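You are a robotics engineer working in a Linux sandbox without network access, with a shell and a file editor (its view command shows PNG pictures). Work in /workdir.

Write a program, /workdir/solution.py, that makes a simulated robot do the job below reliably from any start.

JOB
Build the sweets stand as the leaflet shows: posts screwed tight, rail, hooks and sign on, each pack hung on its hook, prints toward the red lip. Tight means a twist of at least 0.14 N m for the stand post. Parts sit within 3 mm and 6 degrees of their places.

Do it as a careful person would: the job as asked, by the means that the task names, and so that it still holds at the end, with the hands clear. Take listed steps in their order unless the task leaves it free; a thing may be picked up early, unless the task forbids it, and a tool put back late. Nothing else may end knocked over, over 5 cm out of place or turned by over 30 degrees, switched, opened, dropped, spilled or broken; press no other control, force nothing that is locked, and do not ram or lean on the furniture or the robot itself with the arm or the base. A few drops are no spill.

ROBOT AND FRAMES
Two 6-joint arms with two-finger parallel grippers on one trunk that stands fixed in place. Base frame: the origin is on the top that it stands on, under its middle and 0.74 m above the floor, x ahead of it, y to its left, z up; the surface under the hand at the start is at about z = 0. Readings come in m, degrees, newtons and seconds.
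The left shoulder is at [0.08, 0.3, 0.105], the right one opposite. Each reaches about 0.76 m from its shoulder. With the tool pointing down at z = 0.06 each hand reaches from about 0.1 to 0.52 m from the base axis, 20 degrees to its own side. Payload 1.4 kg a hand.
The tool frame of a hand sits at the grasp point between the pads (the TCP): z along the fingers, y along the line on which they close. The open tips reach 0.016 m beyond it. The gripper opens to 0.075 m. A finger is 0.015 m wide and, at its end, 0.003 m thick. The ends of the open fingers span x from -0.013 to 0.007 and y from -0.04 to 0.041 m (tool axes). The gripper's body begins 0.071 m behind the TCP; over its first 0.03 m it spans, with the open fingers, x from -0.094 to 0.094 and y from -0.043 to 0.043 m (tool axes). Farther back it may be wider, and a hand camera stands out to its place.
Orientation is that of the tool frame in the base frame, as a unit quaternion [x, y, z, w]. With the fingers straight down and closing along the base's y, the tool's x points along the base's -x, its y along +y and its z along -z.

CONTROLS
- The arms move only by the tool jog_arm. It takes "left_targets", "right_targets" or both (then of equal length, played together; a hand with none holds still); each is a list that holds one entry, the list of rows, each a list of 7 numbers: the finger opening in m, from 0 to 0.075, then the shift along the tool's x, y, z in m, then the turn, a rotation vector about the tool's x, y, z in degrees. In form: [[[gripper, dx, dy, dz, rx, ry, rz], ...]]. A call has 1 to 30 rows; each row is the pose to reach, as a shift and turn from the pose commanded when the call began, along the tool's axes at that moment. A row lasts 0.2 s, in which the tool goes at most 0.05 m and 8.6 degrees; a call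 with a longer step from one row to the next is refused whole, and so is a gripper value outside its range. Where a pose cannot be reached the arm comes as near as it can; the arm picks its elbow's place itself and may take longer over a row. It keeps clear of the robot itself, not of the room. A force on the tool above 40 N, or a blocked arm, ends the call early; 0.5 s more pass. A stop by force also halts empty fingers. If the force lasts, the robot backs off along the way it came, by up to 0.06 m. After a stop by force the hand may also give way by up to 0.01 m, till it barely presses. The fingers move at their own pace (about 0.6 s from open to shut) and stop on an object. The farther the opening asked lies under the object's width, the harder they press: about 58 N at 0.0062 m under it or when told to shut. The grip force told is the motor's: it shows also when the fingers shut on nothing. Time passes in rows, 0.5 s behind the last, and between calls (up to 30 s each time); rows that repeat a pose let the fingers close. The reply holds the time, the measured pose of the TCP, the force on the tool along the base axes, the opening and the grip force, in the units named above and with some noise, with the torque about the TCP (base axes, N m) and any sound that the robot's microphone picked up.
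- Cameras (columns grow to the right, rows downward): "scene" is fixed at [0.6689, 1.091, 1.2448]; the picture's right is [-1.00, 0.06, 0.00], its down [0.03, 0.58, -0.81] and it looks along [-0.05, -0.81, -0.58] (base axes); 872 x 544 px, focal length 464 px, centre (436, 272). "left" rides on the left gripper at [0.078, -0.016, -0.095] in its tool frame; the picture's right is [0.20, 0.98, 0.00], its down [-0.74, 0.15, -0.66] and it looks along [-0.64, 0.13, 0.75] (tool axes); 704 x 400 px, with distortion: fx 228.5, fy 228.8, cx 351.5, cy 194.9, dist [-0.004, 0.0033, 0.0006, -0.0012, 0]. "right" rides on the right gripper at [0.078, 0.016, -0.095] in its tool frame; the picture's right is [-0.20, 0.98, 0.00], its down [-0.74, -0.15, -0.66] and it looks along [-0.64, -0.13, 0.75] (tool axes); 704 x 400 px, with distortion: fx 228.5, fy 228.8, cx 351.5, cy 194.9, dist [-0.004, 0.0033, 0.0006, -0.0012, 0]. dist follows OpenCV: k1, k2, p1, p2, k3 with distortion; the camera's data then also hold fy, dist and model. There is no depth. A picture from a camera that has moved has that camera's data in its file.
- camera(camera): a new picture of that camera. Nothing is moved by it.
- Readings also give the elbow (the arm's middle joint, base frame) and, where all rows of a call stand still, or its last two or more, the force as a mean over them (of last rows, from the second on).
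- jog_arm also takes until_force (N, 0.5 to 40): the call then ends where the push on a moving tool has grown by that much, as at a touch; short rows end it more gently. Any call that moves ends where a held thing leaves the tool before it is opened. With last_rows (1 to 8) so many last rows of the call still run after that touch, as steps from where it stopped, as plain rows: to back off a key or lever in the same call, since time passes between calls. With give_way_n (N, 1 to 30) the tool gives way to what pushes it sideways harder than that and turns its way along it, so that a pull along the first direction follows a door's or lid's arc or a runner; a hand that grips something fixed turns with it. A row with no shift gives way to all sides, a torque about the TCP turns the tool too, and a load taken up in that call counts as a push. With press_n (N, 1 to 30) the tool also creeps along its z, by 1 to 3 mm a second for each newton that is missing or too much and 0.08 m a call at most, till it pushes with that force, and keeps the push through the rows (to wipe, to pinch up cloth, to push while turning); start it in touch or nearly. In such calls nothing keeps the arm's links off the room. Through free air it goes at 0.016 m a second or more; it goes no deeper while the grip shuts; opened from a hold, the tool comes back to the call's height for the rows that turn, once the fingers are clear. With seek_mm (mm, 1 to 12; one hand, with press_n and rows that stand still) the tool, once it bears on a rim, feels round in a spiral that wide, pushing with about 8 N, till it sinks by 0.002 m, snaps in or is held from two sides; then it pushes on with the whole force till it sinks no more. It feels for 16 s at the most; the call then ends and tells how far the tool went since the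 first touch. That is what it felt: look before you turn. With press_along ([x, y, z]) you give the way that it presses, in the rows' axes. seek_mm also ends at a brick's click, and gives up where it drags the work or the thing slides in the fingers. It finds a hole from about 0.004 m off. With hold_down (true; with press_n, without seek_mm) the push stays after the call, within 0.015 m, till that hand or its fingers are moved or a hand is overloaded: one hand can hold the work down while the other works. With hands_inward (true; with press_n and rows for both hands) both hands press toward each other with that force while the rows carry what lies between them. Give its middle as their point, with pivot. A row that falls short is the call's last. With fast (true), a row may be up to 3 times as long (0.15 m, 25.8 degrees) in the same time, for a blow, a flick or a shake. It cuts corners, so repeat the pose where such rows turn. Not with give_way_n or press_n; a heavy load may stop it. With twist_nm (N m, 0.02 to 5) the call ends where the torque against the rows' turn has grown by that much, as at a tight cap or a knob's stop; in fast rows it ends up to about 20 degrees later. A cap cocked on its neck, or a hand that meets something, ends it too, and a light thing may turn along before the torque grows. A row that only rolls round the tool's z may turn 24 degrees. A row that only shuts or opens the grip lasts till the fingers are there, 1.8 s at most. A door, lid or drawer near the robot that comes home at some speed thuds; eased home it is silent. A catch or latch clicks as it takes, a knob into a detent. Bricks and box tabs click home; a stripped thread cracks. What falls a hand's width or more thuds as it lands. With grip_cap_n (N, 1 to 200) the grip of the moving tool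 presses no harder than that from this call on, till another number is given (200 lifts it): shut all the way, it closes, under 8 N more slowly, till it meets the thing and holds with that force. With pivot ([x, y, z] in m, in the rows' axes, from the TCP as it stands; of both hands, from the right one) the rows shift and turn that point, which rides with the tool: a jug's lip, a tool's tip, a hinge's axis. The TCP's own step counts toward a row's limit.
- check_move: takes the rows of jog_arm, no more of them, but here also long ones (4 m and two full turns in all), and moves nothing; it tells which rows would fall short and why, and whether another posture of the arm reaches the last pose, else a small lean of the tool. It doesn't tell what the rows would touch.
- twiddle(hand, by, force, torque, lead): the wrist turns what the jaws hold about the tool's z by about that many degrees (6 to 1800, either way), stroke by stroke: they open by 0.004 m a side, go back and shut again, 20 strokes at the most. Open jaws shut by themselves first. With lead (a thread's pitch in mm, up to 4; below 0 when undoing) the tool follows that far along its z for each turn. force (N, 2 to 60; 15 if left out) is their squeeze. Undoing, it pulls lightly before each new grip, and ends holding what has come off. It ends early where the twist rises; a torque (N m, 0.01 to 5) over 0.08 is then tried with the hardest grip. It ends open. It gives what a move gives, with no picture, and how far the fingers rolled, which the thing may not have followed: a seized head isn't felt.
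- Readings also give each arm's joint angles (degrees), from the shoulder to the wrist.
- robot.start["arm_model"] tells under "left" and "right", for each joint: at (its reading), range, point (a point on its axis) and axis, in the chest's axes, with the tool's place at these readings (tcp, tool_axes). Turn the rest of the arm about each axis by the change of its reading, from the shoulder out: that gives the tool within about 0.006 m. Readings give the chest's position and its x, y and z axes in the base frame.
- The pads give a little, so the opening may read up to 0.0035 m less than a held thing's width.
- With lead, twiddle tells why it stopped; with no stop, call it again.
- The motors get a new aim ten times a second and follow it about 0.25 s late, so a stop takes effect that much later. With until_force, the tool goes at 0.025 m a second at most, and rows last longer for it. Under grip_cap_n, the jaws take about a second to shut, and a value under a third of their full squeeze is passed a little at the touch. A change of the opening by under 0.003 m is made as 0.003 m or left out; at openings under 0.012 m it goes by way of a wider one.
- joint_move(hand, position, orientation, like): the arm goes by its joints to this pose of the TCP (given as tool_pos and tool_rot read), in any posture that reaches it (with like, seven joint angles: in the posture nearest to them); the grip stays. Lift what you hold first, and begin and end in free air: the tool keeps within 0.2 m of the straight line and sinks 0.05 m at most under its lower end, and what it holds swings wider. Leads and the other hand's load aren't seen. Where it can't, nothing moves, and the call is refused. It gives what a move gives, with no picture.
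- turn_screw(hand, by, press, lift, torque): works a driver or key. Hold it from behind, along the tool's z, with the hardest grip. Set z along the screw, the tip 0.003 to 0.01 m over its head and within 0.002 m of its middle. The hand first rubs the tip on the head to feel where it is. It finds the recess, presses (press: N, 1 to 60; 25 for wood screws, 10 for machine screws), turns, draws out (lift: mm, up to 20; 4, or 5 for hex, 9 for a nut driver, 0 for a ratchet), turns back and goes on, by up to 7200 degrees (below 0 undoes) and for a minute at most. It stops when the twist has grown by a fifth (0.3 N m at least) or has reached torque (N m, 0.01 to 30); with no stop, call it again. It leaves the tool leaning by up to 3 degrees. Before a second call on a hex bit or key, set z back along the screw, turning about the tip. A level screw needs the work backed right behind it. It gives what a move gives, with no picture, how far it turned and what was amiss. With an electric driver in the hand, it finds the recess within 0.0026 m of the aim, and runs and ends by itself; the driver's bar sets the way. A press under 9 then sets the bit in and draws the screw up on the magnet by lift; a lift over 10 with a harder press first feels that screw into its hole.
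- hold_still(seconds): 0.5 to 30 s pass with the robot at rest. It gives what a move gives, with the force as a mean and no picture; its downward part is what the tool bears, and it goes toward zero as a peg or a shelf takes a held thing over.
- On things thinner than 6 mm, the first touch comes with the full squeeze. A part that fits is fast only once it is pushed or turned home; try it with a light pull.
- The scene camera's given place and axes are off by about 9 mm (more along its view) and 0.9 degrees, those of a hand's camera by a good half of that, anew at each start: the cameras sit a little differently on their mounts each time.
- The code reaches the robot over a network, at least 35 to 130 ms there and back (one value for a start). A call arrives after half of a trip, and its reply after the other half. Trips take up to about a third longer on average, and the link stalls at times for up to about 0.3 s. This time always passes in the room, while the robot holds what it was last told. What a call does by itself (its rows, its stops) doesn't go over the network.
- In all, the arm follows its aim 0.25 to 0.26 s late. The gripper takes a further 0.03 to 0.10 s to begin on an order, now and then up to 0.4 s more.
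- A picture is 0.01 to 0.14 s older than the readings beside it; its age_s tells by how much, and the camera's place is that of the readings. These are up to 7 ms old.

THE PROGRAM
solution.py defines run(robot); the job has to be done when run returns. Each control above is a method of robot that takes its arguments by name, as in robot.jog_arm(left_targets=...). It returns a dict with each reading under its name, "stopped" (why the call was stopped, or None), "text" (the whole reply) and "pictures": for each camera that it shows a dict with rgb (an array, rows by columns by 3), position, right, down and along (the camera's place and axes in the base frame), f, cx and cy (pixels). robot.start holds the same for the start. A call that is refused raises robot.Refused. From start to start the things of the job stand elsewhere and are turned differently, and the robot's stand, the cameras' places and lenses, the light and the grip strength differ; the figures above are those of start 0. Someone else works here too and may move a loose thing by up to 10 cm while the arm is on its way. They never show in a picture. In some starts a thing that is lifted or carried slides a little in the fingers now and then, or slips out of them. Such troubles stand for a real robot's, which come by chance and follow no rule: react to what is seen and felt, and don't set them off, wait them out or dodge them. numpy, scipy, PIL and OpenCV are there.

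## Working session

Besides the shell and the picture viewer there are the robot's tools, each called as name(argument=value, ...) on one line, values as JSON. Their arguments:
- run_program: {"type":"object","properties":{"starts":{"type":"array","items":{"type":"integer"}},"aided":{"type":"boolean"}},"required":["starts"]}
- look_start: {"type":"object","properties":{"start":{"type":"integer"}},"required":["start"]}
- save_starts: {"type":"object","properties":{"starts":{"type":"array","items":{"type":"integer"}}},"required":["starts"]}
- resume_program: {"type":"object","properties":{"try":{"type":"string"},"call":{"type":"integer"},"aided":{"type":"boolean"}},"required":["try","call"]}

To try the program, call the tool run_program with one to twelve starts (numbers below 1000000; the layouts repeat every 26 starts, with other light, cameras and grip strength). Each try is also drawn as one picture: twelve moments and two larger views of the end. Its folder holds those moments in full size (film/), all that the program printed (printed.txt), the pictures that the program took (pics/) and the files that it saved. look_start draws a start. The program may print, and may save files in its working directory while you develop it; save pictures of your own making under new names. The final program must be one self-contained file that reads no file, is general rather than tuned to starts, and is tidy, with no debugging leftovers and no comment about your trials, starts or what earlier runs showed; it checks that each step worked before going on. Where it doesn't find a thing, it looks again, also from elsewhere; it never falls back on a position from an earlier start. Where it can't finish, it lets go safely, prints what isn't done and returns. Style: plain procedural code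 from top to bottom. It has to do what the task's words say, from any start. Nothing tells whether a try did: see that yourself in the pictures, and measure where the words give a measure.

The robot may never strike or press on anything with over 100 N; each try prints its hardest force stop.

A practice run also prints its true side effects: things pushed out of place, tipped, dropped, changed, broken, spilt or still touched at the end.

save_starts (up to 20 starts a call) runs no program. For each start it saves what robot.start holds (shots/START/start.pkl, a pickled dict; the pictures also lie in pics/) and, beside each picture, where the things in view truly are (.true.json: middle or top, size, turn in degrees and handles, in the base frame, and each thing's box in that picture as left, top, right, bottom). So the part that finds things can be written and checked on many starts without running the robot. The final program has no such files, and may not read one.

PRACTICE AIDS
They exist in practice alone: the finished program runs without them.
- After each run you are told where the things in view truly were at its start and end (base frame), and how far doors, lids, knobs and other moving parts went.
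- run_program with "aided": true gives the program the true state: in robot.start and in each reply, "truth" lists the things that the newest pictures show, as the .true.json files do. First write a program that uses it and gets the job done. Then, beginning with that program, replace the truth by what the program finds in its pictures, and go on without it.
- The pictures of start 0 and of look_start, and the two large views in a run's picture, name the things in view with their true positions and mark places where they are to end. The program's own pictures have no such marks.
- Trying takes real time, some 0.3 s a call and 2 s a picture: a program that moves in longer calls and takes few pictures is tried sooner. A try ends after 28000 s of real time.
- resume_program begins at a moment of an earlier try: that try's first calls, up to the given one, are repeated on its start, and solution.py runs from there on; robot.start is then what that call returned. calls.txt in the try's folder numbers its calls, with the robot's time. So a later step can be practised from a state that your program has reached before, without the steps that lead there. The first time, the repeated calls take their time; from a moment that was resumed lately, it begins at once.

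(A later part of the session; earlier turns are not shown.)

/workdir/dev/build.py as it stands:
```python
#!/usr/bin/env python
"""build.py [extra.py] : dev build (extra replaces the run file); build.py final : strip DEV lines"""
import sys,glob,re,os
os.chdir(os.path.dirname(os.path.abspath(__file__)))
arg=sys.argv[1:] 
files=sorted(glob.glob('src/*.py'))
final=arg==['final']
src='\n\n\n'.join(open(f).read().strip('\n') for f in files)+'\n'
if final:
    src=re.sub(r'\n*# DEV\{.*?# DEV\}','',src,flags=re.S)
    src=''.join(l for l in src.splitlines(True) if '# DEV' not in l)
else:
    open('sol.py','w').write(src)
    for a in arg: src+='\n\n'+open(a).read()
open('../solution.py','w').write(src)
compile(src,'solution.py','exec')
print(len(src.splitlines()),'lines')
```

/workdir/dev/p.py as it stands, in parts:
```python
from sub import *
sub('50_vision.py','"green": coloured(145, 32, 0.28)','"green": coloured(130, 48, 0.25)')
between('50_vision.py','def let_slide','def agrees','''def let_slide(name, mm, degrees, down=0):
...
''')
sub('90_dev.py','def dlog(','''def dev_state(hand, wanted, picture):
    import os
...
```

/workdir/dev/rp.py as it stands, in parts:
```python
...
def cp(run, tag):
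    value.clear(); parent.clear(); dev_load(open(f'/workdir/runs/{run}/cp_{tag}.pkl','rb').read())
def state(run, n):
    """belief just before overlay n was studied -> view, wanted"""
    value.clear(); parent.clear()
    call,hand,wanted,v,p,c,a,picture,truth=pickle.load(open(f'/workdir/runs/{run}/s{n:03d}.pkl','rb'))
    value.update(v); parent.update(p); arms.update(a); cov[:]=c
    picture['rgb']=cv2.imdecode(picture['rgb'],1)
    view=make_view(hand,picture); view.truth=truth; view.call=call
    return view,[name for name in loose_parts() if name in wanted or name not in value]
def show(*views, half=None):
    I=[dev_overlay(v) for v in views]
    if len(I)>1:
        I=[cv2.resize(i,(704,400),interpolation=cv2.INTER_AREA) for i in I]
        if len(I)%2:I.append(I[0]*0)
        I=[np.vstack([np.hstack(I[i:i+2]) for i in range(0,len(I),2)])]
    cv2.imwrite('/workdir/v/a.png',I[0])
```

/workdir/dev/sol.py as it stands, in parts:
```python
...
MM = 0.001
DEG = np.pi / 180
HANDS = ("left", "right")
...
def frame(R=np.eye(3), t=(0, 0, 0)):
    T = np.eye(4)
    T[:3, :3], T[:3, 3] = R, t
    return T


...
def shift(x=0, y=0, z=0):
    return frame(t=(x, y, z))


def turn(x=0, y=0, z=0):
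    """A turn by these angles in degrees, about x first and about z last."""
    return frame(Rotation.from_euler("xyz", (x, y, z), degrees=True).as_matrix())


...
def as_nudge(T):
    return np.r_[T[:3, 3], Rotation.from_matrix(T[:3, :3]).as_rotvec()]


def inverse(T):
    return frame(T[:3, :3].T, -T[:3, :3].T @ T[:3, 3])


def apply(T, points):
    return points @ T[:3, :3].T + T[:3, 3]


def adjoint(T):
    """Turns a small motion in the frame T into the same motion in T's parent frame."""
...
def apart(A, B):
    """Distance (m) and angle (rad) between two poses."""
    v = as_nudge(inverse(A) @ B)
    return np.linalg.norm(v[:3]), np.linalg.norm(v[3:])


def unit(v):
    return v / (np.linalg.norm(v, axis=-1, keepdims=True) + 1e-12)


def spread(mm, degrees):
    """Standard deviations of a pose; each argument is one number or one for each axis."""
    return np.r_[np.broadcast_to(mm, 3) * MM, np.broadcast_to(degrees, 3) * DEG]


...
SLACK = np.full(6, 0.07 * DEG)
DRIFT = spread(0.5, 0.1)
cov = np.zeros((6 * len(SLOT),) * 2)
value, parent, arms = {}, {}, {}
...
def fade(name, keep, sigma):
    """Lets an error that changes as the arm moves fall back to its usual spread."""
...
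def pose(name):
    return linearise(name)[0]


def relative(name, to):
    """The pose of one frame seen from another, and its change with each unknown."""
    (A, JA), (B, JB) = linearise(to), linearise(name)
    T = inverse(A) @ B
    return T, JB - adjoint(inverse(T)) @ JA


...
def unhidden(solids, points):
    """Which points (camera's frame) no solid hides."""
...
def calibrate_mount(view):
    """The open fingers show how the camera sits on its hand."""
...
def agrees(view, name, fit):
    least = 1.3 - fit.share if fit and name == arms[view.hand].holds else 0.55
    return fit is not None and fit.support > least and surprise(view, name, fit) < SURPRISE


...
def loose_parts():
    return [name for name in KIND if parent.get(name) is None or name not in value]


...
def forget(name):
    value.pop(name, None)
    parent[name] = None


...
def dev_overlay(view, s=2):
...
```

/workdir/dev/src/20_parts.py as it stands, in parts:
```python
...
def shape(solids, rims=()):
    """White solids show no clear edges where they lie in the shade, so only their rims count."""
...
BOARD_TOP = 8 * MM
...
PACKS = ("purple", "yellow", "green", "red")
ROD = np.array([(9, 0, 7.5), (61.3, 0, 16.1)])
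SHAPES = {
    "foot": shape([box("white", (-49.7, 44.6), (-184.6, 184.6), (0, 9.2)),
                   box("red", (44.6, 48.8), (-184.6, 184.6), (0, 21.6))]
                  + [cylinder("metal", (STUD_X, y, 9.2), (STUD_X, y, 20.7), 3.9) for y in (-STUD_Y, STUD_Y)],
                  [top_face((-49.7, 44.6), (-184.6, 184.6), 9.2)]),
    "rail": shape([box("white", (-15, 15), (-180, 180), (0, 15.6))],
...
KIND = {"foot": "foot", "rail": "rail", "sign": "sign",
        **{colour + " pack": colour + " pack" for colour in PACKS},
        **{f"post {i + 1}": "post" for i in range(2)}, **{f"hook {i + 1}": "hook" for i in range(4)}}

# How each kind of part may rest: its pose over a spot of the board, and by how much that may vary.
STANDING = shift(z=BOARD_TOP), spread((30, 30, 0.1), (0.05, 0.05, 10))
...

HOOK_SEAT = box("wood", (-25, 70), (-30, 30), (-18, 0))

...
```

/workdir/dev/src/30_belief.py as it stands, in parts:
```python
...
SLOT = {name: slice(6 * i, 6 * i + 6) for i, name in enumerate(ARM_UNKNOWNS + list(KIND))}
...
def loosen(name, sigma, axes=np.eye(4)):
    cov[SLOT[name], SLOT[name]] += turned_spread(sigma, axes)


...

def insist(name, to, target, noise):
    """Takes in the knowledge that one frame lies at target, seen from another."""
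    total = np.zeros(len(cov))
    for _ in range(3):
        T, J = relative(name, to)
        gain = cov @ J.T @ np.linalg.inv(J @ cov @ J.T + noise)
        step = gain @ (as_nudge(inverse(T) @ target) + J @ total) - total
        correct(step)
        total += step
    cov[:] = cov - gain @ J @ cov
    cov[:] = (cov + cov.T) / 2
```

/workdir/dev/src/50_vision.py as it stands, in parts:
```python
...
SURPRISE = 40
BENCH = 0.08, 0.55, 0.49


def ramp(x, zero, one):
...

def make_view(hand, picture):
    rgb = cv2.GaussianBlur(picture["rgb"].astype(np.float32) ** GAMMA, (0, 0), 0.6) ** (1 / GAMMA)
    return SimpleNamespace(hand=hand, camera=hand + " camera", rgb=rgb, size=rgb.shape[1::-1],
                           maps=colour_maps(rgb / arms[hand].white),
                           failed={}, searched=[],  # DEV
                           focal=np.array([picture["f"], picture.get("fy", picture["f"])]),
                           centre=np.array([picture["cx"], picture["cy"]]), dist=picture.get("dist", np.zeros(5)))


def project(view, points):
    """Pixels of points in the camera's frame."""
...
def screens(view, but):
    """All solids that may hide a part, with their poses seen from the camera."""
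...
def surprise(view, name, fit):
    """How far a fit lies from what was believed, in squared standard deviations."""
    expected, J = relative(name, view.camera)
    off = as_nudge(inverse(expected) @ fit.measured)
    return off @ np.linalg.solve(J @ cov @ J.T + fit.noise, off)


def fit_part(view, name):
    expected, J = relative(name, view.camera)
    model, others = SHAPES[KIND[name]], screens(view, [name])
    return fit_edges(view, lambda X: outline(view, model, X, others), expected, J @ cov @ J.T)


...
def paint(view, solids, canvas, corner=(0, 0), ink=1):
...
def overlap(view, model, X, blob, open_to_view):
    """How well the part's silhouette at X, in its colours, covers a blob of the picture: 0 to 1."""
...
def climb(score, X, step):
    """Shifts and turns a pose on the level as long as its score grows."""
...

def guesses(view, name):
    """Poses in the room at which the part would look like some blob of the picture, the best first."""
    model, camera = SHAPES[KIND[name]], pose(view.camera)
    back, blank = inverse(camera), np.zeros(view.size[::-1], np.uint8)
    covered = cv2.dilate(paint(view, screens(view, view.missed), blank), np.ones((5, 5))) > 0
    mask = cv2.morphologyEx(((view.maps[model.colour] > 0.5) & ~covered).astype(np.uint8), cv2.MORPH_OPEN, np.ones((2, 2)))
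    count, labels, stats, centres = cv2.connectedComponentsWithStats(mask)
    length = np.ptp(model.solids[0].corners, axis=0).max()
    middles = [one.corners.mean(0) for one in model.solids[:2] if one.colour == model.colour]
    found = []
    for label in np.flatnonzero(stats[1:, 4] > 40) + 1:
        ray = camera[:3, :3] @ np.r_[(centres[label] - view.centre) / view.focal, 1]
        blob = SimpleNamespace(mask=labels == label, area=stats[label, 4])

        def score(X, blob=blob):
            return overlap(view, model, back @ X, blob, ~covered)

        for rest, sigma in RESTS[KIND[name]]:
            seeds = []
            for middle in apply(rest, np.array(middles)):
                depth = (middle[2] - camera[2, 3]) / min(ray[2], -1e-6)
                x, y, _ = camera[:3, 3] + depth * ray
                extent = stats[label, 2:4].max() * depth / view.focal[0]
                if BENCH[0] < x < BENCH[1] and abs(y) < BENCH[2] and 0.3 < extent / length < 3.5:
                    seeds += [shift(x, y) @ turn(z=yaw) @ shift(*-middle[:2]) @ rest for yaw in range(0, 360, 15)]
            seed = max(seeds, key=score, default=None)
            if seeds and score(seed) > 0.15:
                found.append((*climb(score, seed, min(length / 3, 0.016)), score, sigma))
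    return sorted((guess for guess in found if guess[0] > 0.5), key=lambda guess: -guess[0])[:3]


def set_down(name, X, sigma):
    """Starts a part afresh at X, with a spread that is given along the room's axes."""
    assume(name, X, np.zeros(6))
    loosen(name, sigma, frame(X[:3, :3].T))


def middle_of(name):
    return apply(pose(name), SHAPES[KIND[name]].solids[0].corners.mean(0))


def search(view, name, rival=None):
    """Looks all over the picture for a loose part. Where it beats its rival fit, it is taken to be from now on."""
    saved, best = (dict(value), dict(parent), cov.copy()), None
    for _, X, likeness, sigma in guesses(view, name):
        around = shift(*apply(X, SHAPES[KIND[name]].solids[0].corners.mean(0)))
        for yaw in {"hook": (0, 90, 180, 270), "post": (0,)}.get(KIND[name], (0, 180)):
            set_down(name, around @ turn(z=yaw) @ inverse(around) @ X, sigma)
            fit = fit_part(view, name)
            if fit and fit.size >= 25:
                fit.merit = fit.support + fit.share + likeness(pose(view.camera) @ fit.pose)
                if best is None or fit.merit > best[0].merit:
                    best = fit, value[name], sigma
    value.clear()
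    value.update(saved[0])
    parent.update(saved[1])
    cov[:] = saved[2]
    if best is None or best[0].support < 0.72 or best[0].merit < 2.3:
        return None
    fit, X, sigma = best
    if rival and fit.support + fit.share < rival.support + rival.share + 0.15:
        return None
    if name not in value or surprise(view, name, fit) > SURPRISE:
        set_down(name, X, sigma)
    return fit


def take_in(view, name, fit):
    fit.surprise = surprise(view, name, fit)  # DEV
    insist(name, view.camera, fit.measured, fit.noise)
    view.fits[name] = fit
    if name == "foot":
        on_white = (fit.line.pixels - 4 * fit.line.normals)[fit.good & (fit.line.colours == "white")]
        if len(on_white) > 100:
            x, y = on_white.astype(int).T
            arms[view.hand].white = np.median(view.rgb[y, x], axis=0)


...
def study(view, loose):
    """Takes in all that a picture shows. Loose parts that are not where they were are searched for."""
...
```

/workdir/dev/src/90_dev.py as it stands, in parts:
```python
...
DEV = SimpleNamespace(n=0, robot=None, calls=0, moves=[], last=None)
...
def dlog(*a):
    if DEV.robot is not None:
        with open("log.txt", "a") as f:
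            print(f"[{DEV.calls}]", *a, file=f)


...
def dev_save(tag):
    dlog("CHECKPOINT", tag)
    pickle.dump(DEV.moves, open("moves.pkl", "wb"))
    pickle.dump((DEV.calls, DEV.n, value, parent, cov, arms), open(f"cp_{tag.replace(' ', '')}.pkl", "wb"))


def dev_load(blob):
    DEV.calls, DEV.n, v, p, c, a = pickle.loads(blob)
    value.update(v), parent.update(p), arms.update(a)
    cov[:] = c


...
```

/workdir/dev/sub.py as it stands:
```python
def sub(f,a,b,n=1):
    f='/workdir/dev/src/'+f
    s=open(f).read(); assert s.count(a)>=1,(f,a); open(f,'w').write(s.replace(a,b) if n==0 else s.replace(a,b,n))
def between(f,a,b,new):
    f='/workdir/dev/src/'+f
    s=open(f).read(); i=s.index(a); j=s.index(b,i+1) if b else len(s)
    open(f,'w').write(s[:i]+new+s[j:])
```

```bash
cd /workdir/dev; cp -r src src_bak3
python - <<'E'
from sub import *
between('20_parts.py','# How each kind of part may rest','HOOK_SEAT =','''# How a part may rest on the board, and by how much that may vary: as it is laid out, and after a fall.
LAID_OUT = {kind: (shift(z=BOARD_TOP), spread((30, 30, 0.1), (0.05, 0.05, 10))) for kind in SHAPES}
LAID_OUT["hook"] = shift(z=BOARD_TOP + 18 * MM), spread((30, 30, 0.4), (1, 1, 10))
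ASKEW = spread((30, 30, 5), (5, 5, 10))
TOPPLED = {"foot": [], "rail": [turn(y=90)], "sign": [turn(y=-90), turn(y=122)], "post": [turn(y=90)],
           "hook": [turn(x=90), turn(x=-90), turn(y=-90), turn(x=180)],
           **{colour + " pack": [turn(y=90), turn(y=-90), turn(x=90), turn(x=-90)] for colour in PACKS}}


def grounded(kind, way):
    """The pose of a part that is turned that way, with its lowest point at zero and its middle over the origin."""
    x, y, _ = apply(way, SHAPES[kind].solids[0].corners.mean(0))
    return shift(-x, -y, -apply(way, SHAPES[kind].corners)[:, 2].min()) @ way


RESTS = {kind: [grounded(kind, way) for way in [np.eye(4)] + TOPPLED[kind]] for kind in SHAPES}
''')
between('50_vision.py','def guesses','def set_down','''def guesses(view, name):
    """Poses in the room at which the part would look like some blob of the picture, the best first."""
    model, camera = SHAPES[KIND[name]], pose(view.camera)
    back, blank = inverse(camera), np.zeros(view.size[::-1], np.uint8)
    covered = cv2.dilate(paint(view, screens(view, view.missed), blank), np.ones((5, 5))) > 0
    mask = cv2.morphologyEx(((view.maps[model.colour] > 0.5) & ~covered).astype(np.uint8), cv2.MORPH_OPEN, np.ones((2, 2)))
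    count, labels, stats, centres = cv2.connectedComponentsWithStats(mask)
    length = np.ptp(model.solids[0].corners, axis=0).max()
    middles = [one.corners.mean(0) for one in model.solids[:2] if one.colour == model.colour]
    rests = [LAID_OUT[KIND[name]]] + [(shift(z=BOARD_TOP) @ rest, ASKEW) for rest in RESTS[KIND[name]]] * view.fallen
    found = []
    for label in np.flatnonzero(stats[1:, 4] > 40) + 1:
        ray = camera[:3, :3] @ np.r_[(centres[label] - view.centre) / view.focal, 1]
        blob = SimpleNamespace(mask=labels == label, area=stats[label, 4])

        def score(X, blob=blob):
            return overlap(view, model, back @ X, blob, ~covered)

        for rest, sigma in rests:
            seeds = []
            for middle in apply(rest, np.array(middles)):
                depth = (middle[2] - camera[2, 3]) / min(ray[2], -1e-6)
                x, y, _ = camera[:3, 3] + depth * ray
                extent = stats[label, 2:4].max() * depth / view.focal[0]
                if BENCH[0] < x < BENCH[1] and abs(y) < BENCH[2] and 0.3 < extent / length < 3.5:
                    seeds += [shift(x, y) @ turn(z=yaw) @ shift(*-middle[:2]) @ rest for yaw in range(0, 360, 15)]
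            seed = max(seeds, key=score, default=None)
            if seeds and score(seed) > 0.15:
                found.append((*climb(score, seed, min(length / 3, 0.016)), score, sigma))
    return sorted((guess for guess in found if guess[0] > 0.5), key=lambda guess: -guess[0])[:3 + 3 * view.fallen]


''')
between('50_vision.py','def search','def take_in','''def wholly_seen(view, name, X):
    seen = apply(X, SHAPES[KIND[name]].corners)
    pixels = project(view, seen)
    return (seen[:, 2] > 0.03).all() and (pixels > 0).all() and (pixels < view.size).all()


def search(view, name, rival=None):
    """Looks all over the picture for a loose part. Where it beats its rival fit, it is taken to be from now on."""
    saved, best, camera = (dict(value), dict(parent), cov.copy()), None, pose(view.camera)
    for _, X, likeness, sigma in guesses(view, name):
        around = shift(*apply(X, SHAPES[KIND[name]].solids[0].corners.mean(0)))
        for yaw in (0, 90, 180, 270) if KIND[name] == "hook" else (0, 180):
            set_down(name, around @ turn(z=yaw) @ inverse(around) @ X, sigma)
            fit = fit_part(view, name)
            if fit and fit.size >= 25:
                fit.merit = fit.support + fit.share + likeness(camera @ fit.pose) - 0.1 * (sigma is ASKEW)
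                if best is None or fit.merit > best[0].merit:
                    best = fit, value[name], sigma, likeness
    value.clear()
    value.update(saved[0])
    parent.update(saved[1])
    cov[:] = saved[2]
    if best is None or best[0].support < 0.72 or best[0].merit < 2.3:
        return None
    fit, X, sigma, likeness = best
    if (rival or sigma is ASKEW) and not wholly_seen(view, name, fit.pose):
        return None
    if rival and fit.merit < rival.support + rival.share + likeness(camera @ rival.pose) + 0.15:
        return None
    if name not in value or surprise(view, name, fit) > SURPRISE:
        set_down(name, X, sigma)
    return fit


''')
sub('50_vision.py','def make_view(hand, picture):','def make_view(hand, picture, fallen=False):')
sub('50_vision.py','rgb=rgb, size=rgb.shape[1::-1],','rgb=rgb, size=rgb.shape[1::-1], fallen=fallen,')
E
./build.py; cat > t4.py <<'E'
from rp import *
import time,sys
run=sys.argv[1]; name=sys.argv[2]; V=[]
for n in map(int,sys.argv[3:]):
    v,l=state(run,n); v.fallen=True; t=time.time(); forget(name)
    study(v,[name]); V.append(v)
    f=v.fits.get(name)
    print(n,'%.1fs'%(time.time()-t), f and ('%.2f %.2f %.2f'%(f.support,f.share,f.merit), (middle_of(name)/MM).round(0), 'up',pose(name)[2,:3].round(2),'z',pose(name)[:3,2].round(2)))
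show(*V[:4])
E
python t4.py 040_start26 'purple pack' 98 99 100 101 96 97 102 103 104 105 106 107
```

```text
1696 lines
98 0.8s ('0.92 0.94 2.56', array([ 416., -287.,   19.]), 'up', array([-1.  , -0.  , -0.01]), 'z', array([ 0.89, -0.45, -0.01]))
99 0.7s None
100 0.5s None
101 0.2s None
96 0.2s None
97 0.2s None
102 0.4s None
103 0.4s ('0.97 0.98 2.65', array([ 416., -288.,   18.]), 'up', array([-1.  ,  0.02,  0.  ]), 'z', array([ 0.89, -0.46,  0.  ]))
104 0.5s ('1.00 1.00 2.69', array([ 417., -288.,   18.]), 'up', array([-1.  ,  0.01, -0.  ]), 'z', array([ 0.9 , -0.44, -0.  ]))
105 0.2s None
106 0.1s None
107 0.3s None
```

View /workdir/v/a.png

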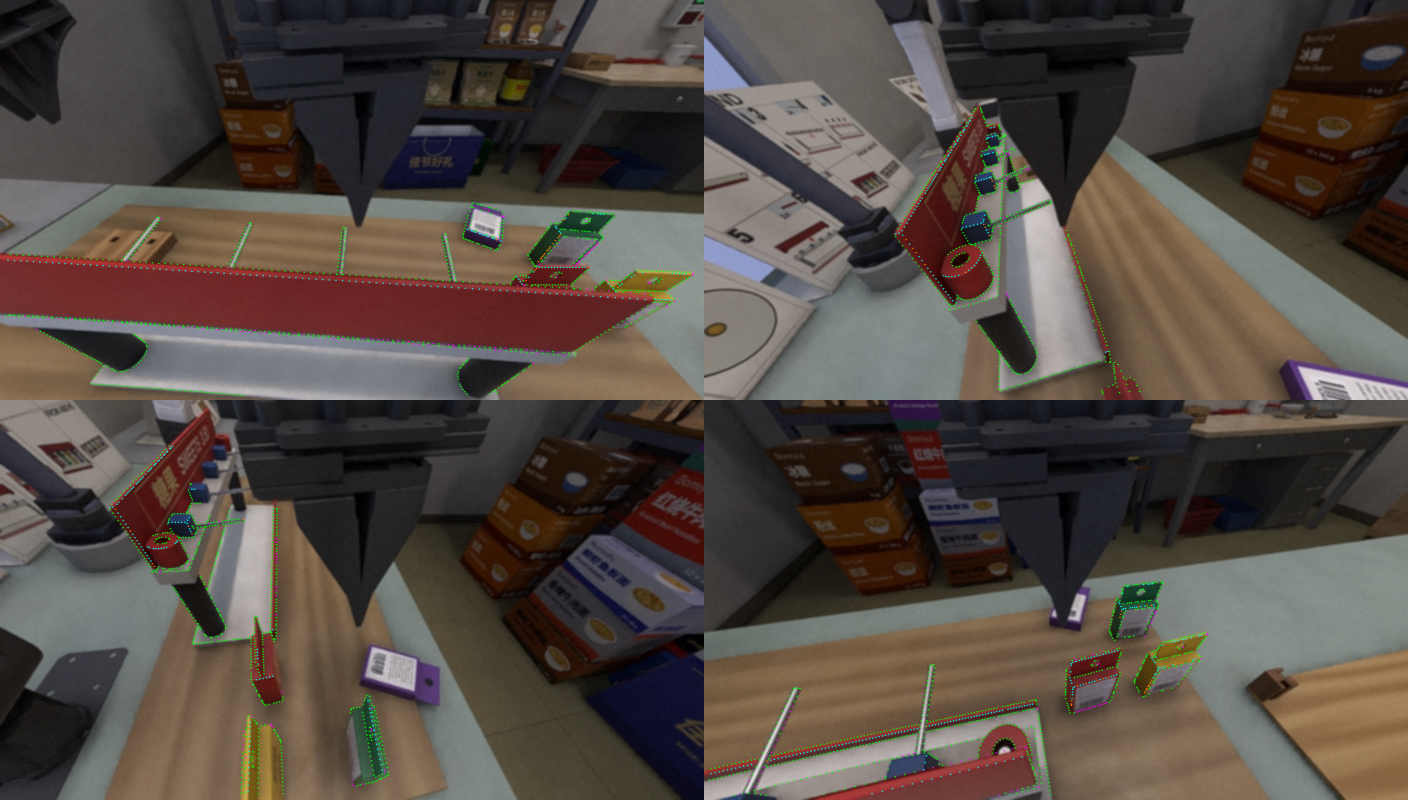

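```bash
cd /workdir/dev; cat > t5.py <<'E'
from rp import *
import sys
run=sys.argv[1]; name=sys.argv[2]; n=int(sys.argv[3])
v,l=state(run,n); v.fallen=True; forget(name); v.missed=[name]; v.fits={}
camera=pose(v.camera)
for g,X,lk,sigma in guesses(v,name):
    set_down(name,X,sigma); f=fit_part(v,name)
    print('%.2f'%g,'up',X[2,:3].round(1),'z',X[:3,2].round(2),middle_of(name).round(3), f and '%.2f %.2f %.2f %d'%(f.support,f.share,lk(camera@f.pose),f.size))
    if f and not v.fits: v.fits[name]=f
    del value[name]
m=v.maps[SHAPES[KIND[name]].colour]
a=dev_overlay(v,1); b=cv2.cvtColor((m*255).astype(np.uint8)[::-1,::-1],cv2.COLOR_GRAY2BGR)
cv2.imwrite('/workdir/v/a.png',np.hstack([a,b]))
E
python t5.py 040_start26 'purple pack' 100
```

```text
0.57 up [-1.  0.  0.] z [-0.31 -0.95  0.  ] [ 0.46 -0.27  0.02] 0.32 0.37 0.44 95
```

```bash
cd /workdir/dev; python - <<'E'
from sub import *
between('50_vision.py','''        for rest, sigma in rests:''','''    return sorted((guess''','''        for rest, sigma in rests:
            seeds = []
            for middle in apply(rest, np.array(middles)):
                depth = (middle[2] - camera[2, 3]) / min(ray[2], -1e-6)
                x, y, _ = camera[:3, 3] + depth * ray
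                extent = stats[label, 2:4].max() * depth / view.focal[0]
                if BENCH[0] < x < BENCH[1] and abs(y) < BENCH[2] and 0.3 < extent / length < 3.5:
                    seeds.append([shift(x, y) @ turn(z=yaw) @ shift(*-middle[:2]) @ rest for yaw in range(0, 360, 15)])
            quarters = np.reshape(np.swapaxes(seeds, 0, 1), (4, -1, 4, 4)) if seeds else []
            seeds = [seed for seed in (max(quarter, key=score) for quarter in quarters) if score(seed) > 0.15]
            if seeds:
                best = max((climb(score, seed, min(length / 3, 0.016)) for seed in seeds), key=lambda peak: peak[0])
                found.append((*best, score, sigma))
''')
sub('50_vision.py','''    middles = [one.corners.mean(0) for one in model.solids[:2] if one.colour == model.colour]
''','''    middles = [one.corners.mean(0) for one in model.solids[:2] if one.colour == model.colour]
    middles += [np.mean(middles, axis=0)] * (len(middles) > 1)
''')
E
./build.py; python t5.py 040_start26 'purple pack' 100;  python t4.py 040_start26 'purple pack' 98 99 100 101 96 97 102 103 104 105 106 107
```

```text
1699 lines
0.86 up [-1.  0.  0.] z [ 0.9  -0.43  0.  ] [ 0.42 -0.29  0.02] 0.91 0.96 0.88 147
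0.52 up [0. 1. 0.] z [ 0.65 -0.76  0.  ] [ 0.42 -0.29  0.03] 0.44 0.52 0.54 123
98 1.5s ('0.92 0.94 2.56', array([ 416., -287.,   19.]), 'up', array([-1.  , -0.  , -0.01]), 'z', array([ 0.89, -0.45, -0.01]))
99 1.1s None
100 0.9s ('0.90 0.96 2.64', array([ 416., -287.,   18.]), 'up', array([-1.  ,  0.01, -0.  ]), 'z', array([ 0.9 , -0.44, -0.  ]))
101 0.2s None
96 0.2s None
97 0.2s None
102 0.7s None
103 0.8s ('0.97 0.98 2.65', array([ 416., -288.,   18.]), 'up', array([-1.  ,  0.02,  0.  ]), 'z', array([ 0.89, -0.46,  0.  ]))
104 0.8s ('1.00 1.00 2.69', array([ 417., -288.,   18.]), 'up', array([-1.  ,  0.01, -0.  ]), 'z', array([ 0.9 , -0.44, -0.  ]))
105 0.3s None
106 0.1s None
107 0.4s None
```

```bash
cd /workdir/dev; cat > t6.py <<'E'
"""survey replay + fallen-search false positives"""
from rp import *
import sys,random,time,sol
runs=[r.split('/')[-1] for r in sorted(glob.glob('/workdir/runs/036*')+glob.glob('/workdir/runs/040*'))]
if sys.argv[1]=='survey':
  for run in runs[int(sys.argv[2])::2]:
    t=time.time(); cp(run,'step0'); old={n:relative(n,'foot')[0] for n in KIND if n in value}
    for n in range(1,13):
        call,hand,wanted,v,p,c,a,picture,truth=pickle.load(open(f'/workdir/runs/{run}/s{n:03d}.pkl','rb'))
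        if n==1: state(run,1)
        else:
            for h in HANDS:
                moved=np.maximum(abs(a[h].q-arms[h].q)-0.1*DEG,0); fade(h+' slack',np.exp(-moved/DEG),SLACK); fade(h,np.exp(-np.linalg.norm(moved)/(60*DEG)),DRIFT); arms[h].q=a[h].q; arms[h].width=a[h].width
        picture['rgb']=cv2.imdecode(picture['rgb'],1); view=make_view(hand,picture); calibrate_mount(view); study(view,loose_parts())
    out=[]
    for n,X in old.items():
        e=min(((np.linalg.norm((Y:=relative(m,'foot')[0])[:3,3]-X[:3,3])/MM, 0 if 'post' in n else apart(X,Y)[1]/DEG) for m in KIND if KIND[m]==KIND[n] and m in value),default=(999,0))
        if e[0]>1.5 or e[1]>3: out.append((n,np.round(e,1)))
    print(run,len(old),sum(n in value for n in KIND),out,'%.0fs'%(time.time()-t),flush=True)
else:
  random.seed(int(sys.argv[2])); ok=none=0
  for _ in range(int(sys.argv[3])):
    run=random.choice(runs); n=random.randint(13,95)
    try: v,l=state(run,n)
    except FileNotFoundError: continue
    c=[m for m in loose_parts() if m in value and m!='foot']
    if not c: continue
    name=random.choice(c); X=pose(name); forget(name); v.fallen=True; study(v,[name])
    if name in value:
        d,a=apart(X,pose(name)); 
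        if 'post' in name: a=np.arccos(min(1,pose(name)[2,2]))
        if name=='rail': a=min(a,np.pi-a)
        f=v.fits[name]
        if d>10*MM or a>15*DEG: print('WRONG',run,n,name,'%.0f mm %.0f deg'%(d/MM,a/DEG),pose(name)[2,:3].round(1),'%.2f %.2f %.2f %d'%(f.support,f.share,f.merit,f.size),flush=True)
        else: ok+=1
    else: none+=1
  print(ok,none)
E
export OMP_NUM_THREADS=1 OPENBLAS_NUM_THREADS=1; (python t6.py survey 0 > s0.txt 2>&1 &) ; python t6.py survey 1; sleep 15; cat s0.txt
```

```text
036_start11 13 13 [] 11s
036_start13 13 13 [('rail', array([  0., 180.]))] 11s
036_start15 13 13 [('rail', array([  0., 180.]))] 11s
036_start9 13 13 [('rail', array([  0.1, 180. ]))] 12s
040_start18 13 13 [('rail', array([  0., 180.]))] 10s
040_start20 13 13 [] 12s
040_start22 13 13 [] 11s
040_start24 13 13 [] 11s
040_start26 13 13 [('red pack', array([  0.1, 180. ]))] 10s
040_start28 13 13 [] 13s
036_start10 13 13 [('rail', array([  0., 180.]))] 11s
036_start12 13 13 [] 13s
036_start14 13 13 [('rail', array([  0., 180.]))] 13s
036_start8 13 13 [] 13s
040_start17 13 13 [] 11s
040_start19 13 13 [('rail', array([  0., 180.]))] 11s
040_start21 13 13 [('rail', array([  0., 180.]))] 10s
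040_start23 13 13 [] 11s
040_start25 13 13 [('rail', array([  0., 180.]))] 9s
040_start27 13 13 [] 11s
```

```bash
cd /workdir/dev; export OMP_NUM_THREADS=1 OPENBLAS_NUM_THREADS=1; (python t6.py f 1 220 > s0.txt 2>&1 &) ; timeout 540 python t6.py f 2 220; sleep 20; cat s0.txt
```

```text
WRONG 040_start20 35 yellow pack 6 mm 166 deg [-0. -0.  1.] 0.91 0.93 2.64 28
WRONG 036_start10 23 sign 22 mm 0 deg [ 0. -0.  1.] 1.00 1.00 2.93 114
WRONG 040_start18 56 hook 4 38 mm 88 deg [0.1 1.  0. ] 0.82 0.90 2.43 40
WRONG 040_start19 26 rail 78 mm 0 deg [-0. -0.  1.] 0.98 0.98 2.84 169
WRONG 036_start12 45 sign 64 mm 0 deg [0. 0. 1.] 0.93 0.95 2.82 99
WRONG 040_start25 28 hook 3 18 mm 88 deg [ 0. -1.  0.] 0.82 0.88 2.43 32
WRONG 040_start22 25 sign 14 mm 0 deg [ 0. -0.  1.] 1.00 1.00 2.97 129
WRONG 040_start20 63 sign 151 mm 2 deg [-0. -0.  1.] 0.96 0.97 2.62 30
WRONG 036_start10 23 hook 3 20 mm 88 deg [ 0.  -1.   0.1] 0.92 0.96 2.59 28
WRONG 040_start25 86 sign 57 mm 180 deg [-0. -0.  1.] 0.96 0.96 2.83 108
57 153
WRONG 040_start21 39 sign 53 mm 0 deg [ 0. -0.  1.] 0.92 0.93 2.80 67
WRONG 036_start10 82 sign 52 mm 180 deg [ 0. -0.  1.] 0.84 0.88 2.65 91
WRONG 040_start23 89 purple pack 34 mm 176 deg [-0. -1. -0.] 1.00 1.00 2.60 34
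WRONG 036_start11 22 sign 23 mm 0 deg [ 0. -0.  1.] 1.00 1.00 2.97 125
WRONG 036_start8 46 sign 48 mm 0 deg [0. 0. 1.] 0.87 0.95 2.77 92
WRONG 040_start18 22 sign 11 mm 0 deg [ 0. -0.  1.] 1.00 1.00 2.97 131
WRONG 040_start28 64 red pack 348 mm 93 deg [ 0. -1. -0.] 0.86 0.89 2.43 27
WRONG 040_start21 21 sign 11 mm 0 deg [ 0. -0.  1.] 1.00 1.00 2.97 128
WRONG 036_start9 45 sign 50 mm 180 deg [-0.  0.  1.] 1.00 1.00 2.84 51
WRONG 040_start22 86 sign 56 mm 180 deg [-0. -0.  1.] 0.96 0.97 2.84 88
WRONG 036_start12 45 sign 64 mm 0 deg [0. 0. 1.] 0.93 0.95 2.82 99
WRONG 040_start27 15 rail 78 mm 0 deg [0. 0. 1.] 1.00 1.00 2.90 74
50 155
```

```bash
cd /workdir/dev; cat > t7.py <<'E'
from rp import *
runs=[r.split('/')[-1] for r in sorted(glob.glob('/workdir/runs/036*')+glob.glob('/workdir/runs/040*'))]
grid=np.array([(1,y,z) for y in np.linspace(-17,17,6) for z in np.linspace(9,57,7)])*MM
R=[]
for run in runs:
    cp(run,'step0'); print(run,[round(as_nudge(pose(c+' pack'))[5]/DEG) for c in PACKS],end=' ')
    for n in list(range(4,30))+list(range(86,135,2)):
        try: v,l=state(run,n)
        except FileNotFoundError: continue
        for c in PACKS:
            name=c+' pack'
            if name not in value: continue
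            f=fit_part(v,name)
            if not agrees(v,name,f): continue
            X=f.pose; eye=inverse(X)[:3,3]; side=np.sign(eye[0]); inc=(abs(eye[0])-0.01)/np.linalg.norm(eye-(0,0,0.033))
            P=apply(X,grid*(10*side,1,1)); px=project(v,P); ok=(px>0).all(1)&(px<np.subtract(v.size,1)).all(1)&unhidden(screens(v,[name]),P)
            if ok.sum()<12 or inc<0.05: continue
            x,y=np.rint(px[ok]).astype(int).T
            true_side=side*np.sign(pose(name)[0,0])
            R.append((PACKS.index(c),true_side,inc,np.linalg.norm(eye),v.maps['white'][y,x].mean(),v.maps[c][y,x].mean(),np.median(cv2.cvtColor(v.rgb/arms[v.hand].white.astype(np.float32),cv2.COLOR_RGB2HSV)[y,x,1])))
R=np.array(R); np.save('facing.npy',R); print()
for c in range(4):
  for s in (1,-1):
    for lo,hi in ((0.05,0.15),(0.15,0.3),(0.3,1)):
        r=R[(R[:,0]==c)&(R[:,1]==s)&(R[:,2]>=lo)&(R[:,2]<hi)]
        if len(r): print(PACKS[c],'front' if s>0 else 'back ',lo,len(r),'white',np.percentile(r[:,4],(0,5,50,95,100)),'col',np.percentile(r[:,5],(0,5,50,95,100)),'sat',np.percentile(r[:,6],(0,5,50,95,100)))
E
python t7.py
```

```text
036_start10 [-4, 3, -1, 5] 036_start11 [-4, 3, -2, 5] 036_start12 [-4, 3, -1, 5] 036_start13 [-5, 2, -3, 4] 036_start14 [-5, 3, -3, 4] 036_start15 [-4, 3, -2, 5] 036_start8 [-5, 2, -3, 4] 036_start9 [-4, 2, -4, 3] 040_start17 [-4, 3, -2, 5] 040_start18 [-5, 2, -3, 4] 040_start19 [-5, 3, -3, 4] 040_start20 [-5, 3, -3, 4] 040_start21 [-4, 5, -2, 5] 040_start22 [-4, 3, -2, 5] 040_start23 [-3, 3, -2, 5] 040_start24 [-6, 1, -4, 3] 040_start25 [-6, 1, -3, 3] 040_start26 [-4, 2, -2, -176] 040_start27 [-5, 2, -3, 4] 040_start28 [-5, 2, -3, 4] 
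purple front 0.05 11 white [0.26 0.27 0.46 0.73 0.78] col [0.   0.   0.   0.   0.01] sat [0.15 0.17 0.24 0.28 0.29]
purple back  0.05 64 white [0.53 0.62 1.   1.   1.  ] col [0.   0.   0.   0.   0.01] sat [0.03 0.04 0.08 0.13 0.16]
purple back  0.15 17 white [0.92 0.97 1.   1.   1.  ] col [0. 0. 0. 0. 0.] sat [0.05 0.07 0.09 0.12 0.15]
purple back  0.3 67 white [0.54 0.76 0.95 1.   1.  ] col [0.   0.   0.   0.03 0.06] sat [0.03 0.05 0.1  0.19 0.22]
yellow front 0.05 33 white [0.   0.   0.   0.93 0.99] col [0.   0.   0.83 0.99 1.  ] sat [0.09 0.11 0.61 0.69 0.69]
yellow front 0.15 16 white [0.   0.   0.   0.24 0.35] col [0.07 0.21 0.39 0.98 1.  ] sat [0.3  0.42 0.55 0.7  0.7 ]
yellow front 0.3 2 white [0. 0. 0. 0. 0.] col [0.98 0.98 0.99 0.99 0.99] sat [0.72 0.72 0.73 0.73 0.73]
yellow back  0.05 43 white [0.85 0.93 1.   1.   1.  ] col [0.   0.   0.   0.   0.01] sat [0.02 0.02 0.05 0.08 0.09]
yellow back  0.15 33 white [0.88 0.91 0.98 1.   1.  ] col [0. 0. 0. 0. 0.] sat [0.04 0.06 0.07 0.09 0.1 ]
yellow back  0.3 38 white [0.33 0.86 1.   1.   1.  ] col [0.   0.   0.   0.   0.02] sat [0.03 0.05 0.08 0.15 0.24]
green front 0.05 5 white [0.87 0.88 0.98 0.99 1.  ] col [0. 0. 0. 0. 0.] sat [0.03 0.03 0.04 0.08 0.08]
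green back  0.05 47 white [0.87 0.95 1.   1.   1.  ] col [0.   0.   0.   0.   0.01] sat [0.02 0.03 0.06 0.1  0.13]
green back  0.15 17 white [0.93 0.94 1.   1.   1.  ] col [0.   0.   0.   0.   0.01] sat [0.05 0.05 0.08 0.13 0.16]
green back  0.3 87 white [0.69 0.87 1.   1.   1.  ] col [0.   0.   0.   0.01 0.07] sat [0.02 0.04 0.08 0.14 0.2 ]
red front 0.05 20 white [0. 0. 0. 0. 0.] col [0.04 0.05 0.18 0.42 0.43] sat [0.48 0.49 0.52 0.56 0.58]
red front 0.15 70 white [0.   0.   0.   0.01 0.02] col [0.04 0.07 0.28 0.6  0.69] sat [0.53 0.54 0.57 0.62 0.67]
red front 0.3 3 white [0.   0.   0.   0.02 0.02] col [0.67 0.67 0.68 0.72 0.72] sat [0.61 0.61 0.62 0.62 0.62]
red back  0.05 45 white [0.68 0.79 1.   1.   1.  ] col [0. 0. 0. 0. 0.] sat [0.03 0.03 0.07 0.16 0.18]
red back  0.15 16 white [0.88 0.9  0.98 1.   1.  ] col [0. 0. 0. 0. 0.] sat [0.06 0.06 0.08 0.13 0.14]
red back  0.3 67 white [0.22 0.59 1.   1.   1.  ] col [0.   0.   0.   0.   0.02] sat [0.05 0.05 0.11 0.21 0.25]
```

```bash
cd /workdir/dev
python - <<'E'
from sub import *
between('50_vision.py','def wholly_seen','def search','''def in_sight(view, name, points):
    """Which points of a part (camera's frame) lie in the picture with nothing else before them."""
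    pixels = project(view, points)
    framed = (points[:, 2] > 0.03) & (pixels > 0).all(1) & (pixels < np.subtract(view.size, 1)).all(1)
    return framed & unhidden(screens(view, [name]), points)


def wholly_seen(view, name, fit):
    body = apply(fit.pose, SHAPES[KIND[name]].solids[0].skin)
    return fit.size >= 40 and in_sight(view, name, body).mean() > 0.85


''')
sub('50_vision.py','''    if (rival or sigma is ASKEW) and not wholly_seen(view, name, fit.pose):''','''    if view.fallen and not wholly_seen(view, name, fit):''')
sub('50_vision.py','''    loosen(name, sigma, frame(X[:3, :3].T))
''','''    loosen(name, sigma, frame(X[:3, :3].T))
    facing[name] = 0
''')
sub('50_vision.py','''BENCH = 0.08, 0.55, 0.49
''','''BENCH = 0.08, 0.55, 0.49
facing = {}
''')
sub('50_vision.py','''def take_in(view, name, fit):''','''def read_label(view, name, X):
    """Only the back of a pack is white. Each clear sight of a face counts for or against the way it is taken to face."""
    eye = unit(inverse(X)[:3, 3] - LABEL.mean(0) * (0, 1, 1))
    face = apply(X, LABEL * (np.sign(eye[0]), 1, 1))
    x, y = np.rint(project(view, face[in_sight(view, name, face)])).astype(int).T
    if abs(eye[0]) > 0.3 and len(x) >= 12:
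        facing[name] += np.sign(eye[0]) * (1 - 2 * view.maps["white"][y, x].mean())
        dlog("label", name, "%.2f %.2f %.1f" % (eye[0], view.maps["white"][y, x].mean(), facing[name]))  # DEV
    if facing[name] < 0:
        facing[name] *= -1
        turn_round(name)


def take_in(view, name, fit):''')
sub('50_vision.py','''    view.fits[name] = fit
    if name == "foot":''','''    view.fits[name] = fit
    if name.endswith("pack") and parent[name] is None:
        read_label(view, name, fit.pose)
    if name == "foot":''')
sub('30_belief.py','''def insist(name''','''def turn_round(name):
    """The part faces the other way than was thought."""
    half = turn(z=180)
    value[name] = value[name] @ half
    cov[SLOT[name], :] = adjoint(half) @ cov[SLOT[name], :]
    cov[:, SLOT[name]] = cov[:, SLOT[name]] @ adjoint(half).T


def insist(name''')
sub('20_parts.py','''ROD = np.array''','''LABEL = np.array([(10, y, z) for y in np.linspace(-17, 17, 6) for z in np.linspace(9, 57, 7)]) * MM
ROD = np.array''')
sub('90_dev.py','pickle.dump((DEV.calls, DEV.n, value, parent, cov, arms), open','pickle.dump((DEV.calls, DEV.n, value, parent, cov, arms, facing, bench), open')
sub('90_dev.py','''    DEV.calls, DEV.n, v, p, c, a = pickle.loads(blob)
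''','''    DEV.calls, DEV.n, v, p, c, a, *more = pickle.loads(blob)
    facing.update(more[0] if more else {name: 2 for name in KIND})
    if more: vars(bench).update(vars(more[1]))
''')
sub('50_vision.py','facing = {}\n','facing = {}\nbench = SimpleNamespace(outline=None, seats=[])\n')
E
sed -i 's/^    picture\[.rgb.\]=cv2.imdecode(picture\[.rgb.\],1)$/&; facing.update({name:0 for name in KIND})/' rp.py
./build.py; export OMP_NUM_THREADS=1 OPENBLAS_NUM_THREADS=1; sed -i "s/\[('rail'.*//; s/if e\[0\]>1.5 or e\[1\]>3:/if e[0]>1.5 or (e[1]>3 and n!='rail'):/; s/out,'%.0fs'/out,[round(facing[c+' pack'],1) for c in PACKS],'%.0fs'/" t6.py; (python t6.py survey 0 > s0.txt 2>&1 &) ; python t6.py survey 1; sleep 10; cat s0.txt
```

```text
1734 lines
036_start11 13 13 [] [np.float64(1.7), np.float64(1.0), np.float64(2.8), np.float64(1.0)] 11s
036_start13 13 13 [] [np.float64(2.8), np.float64(2.0), np.float64(1.8), np.float64(2.0)] 11s
036_start15 13 13 [] [np.float64(2.8), np.float64(2.0), np.float64(1.0), np.float64(2.0)] 11s
036_start9 13 13 [] [np.float64(1.0), np.float64(1.0), np.float64(1.0), np.float64(1.2)] 12s
040_start18 13 13 [] [np.float64(3.0), np.float64(2.0), np.float64(3.0), np.float64(2.0)] 10s
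040_start20 13 13 [] [np.float64(1.7), np.float64(1.9), np.float64(1.0), np.float64(1.0)] 12s
040_start22 13 13 [] [np.float64(2.0), np.float64(2.0), np.float64(1.0), np.float64(1.0)] 12s
040_start24 13 13 [] [np.float64(4.0), np.float64(1.0), np.float64(1.9), np.float64(1.0)] 13s
040_start26 13 13 [('red pack', array([  0.1, 180. ]))] [np.float64(2.9), np.float64(1.6), np.float64(0.5), np.float64(0.7)] 11s
040_start28 13 13 [] [np.float64(1.5), np.float64(1.9), np.float64(1.6), np.float64(1.0)] 13s
036_start10 13 13 [] [np.float64(3.8), np.float64(2.0), np.float64(1.0), np.float64(2.0)] 11s
036_start12 13 13 [] [np.float64(1.8), np.float64(2.0), np.float64(0.9), np.float64(2.0)] 11s
036_start14 13 13 [] [np.float64(1.5), np.float64(1.0), np.float64(1.0), np.float64(1.0)] 12s
036_start8 13 13 [] [np.float64(1.8), np.float64(2.0), np.float64(1.0), np.float64(1.0)] 13s
040_start17 13 13 [] [np.float64(2.9), np.float64(1.9), np.float64(0.8), np.float64(2.0)] 12s
040_start19 13 13 [] [np.float64(1.8), np.float64(2.0), np.float64(1.0), np.float64(2.0)] 12s
040_start21 13 13 [] [np.float64(2.2), np.float64(1.9), np.float64(1.8), np.float64(1.0)] 11s
040_start23 13 13 [] [np.float64(1.6), np.float64(0.9), np.float64(0.9), np.float64(1.0)] 12s
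040_start25 13 13 [] [np.float64(2.8), np.float64(2.0), np.float64(2.8), np.float64(2.0)] 10s
040_start27 13 13 [] [np.float64(0.8), np.float64(1.0), np.float64(0.5), np.float64(0.2)] 11s
```

```bash
cd /workdir/dev; export OMP_NUM_THREADS=1 OPENBLAS_NUM_THREADS=1; (python t6.py f 1 220 > s0.txt 2>&1 &) ; timeout 540 python t6.py f 2 220; sleep 20; cat s0.txt;  python t4.py 040_start26 'purple pack' 98 100 103 104 | cut -c1-100
```

```text
32 188
31 186
98 1.4s ('0.92 0.94 2.56', array([ 416., -287.,   19.]), 'up', array([-1.  , -0.  , -0.01]), 'z', ar
100 0.8s ('0.90 0.96 2.64', array([ 416., -287.,   18.]), 'up', array([-1.  ,  0.01, -0.  ]), 'z', a
103 0.7s ('0.97 0.98 2.65', array([ 416., -288.,   18.]), 'up', array([-1.  ,  0.02,  0.  ]), 'z', a
104 0.8s ('1.00 1.00 2.69', array([ 417., -288.,   18.]), 'up', array([-1.  ,  0.01, -0.  ]), 'z', a
```

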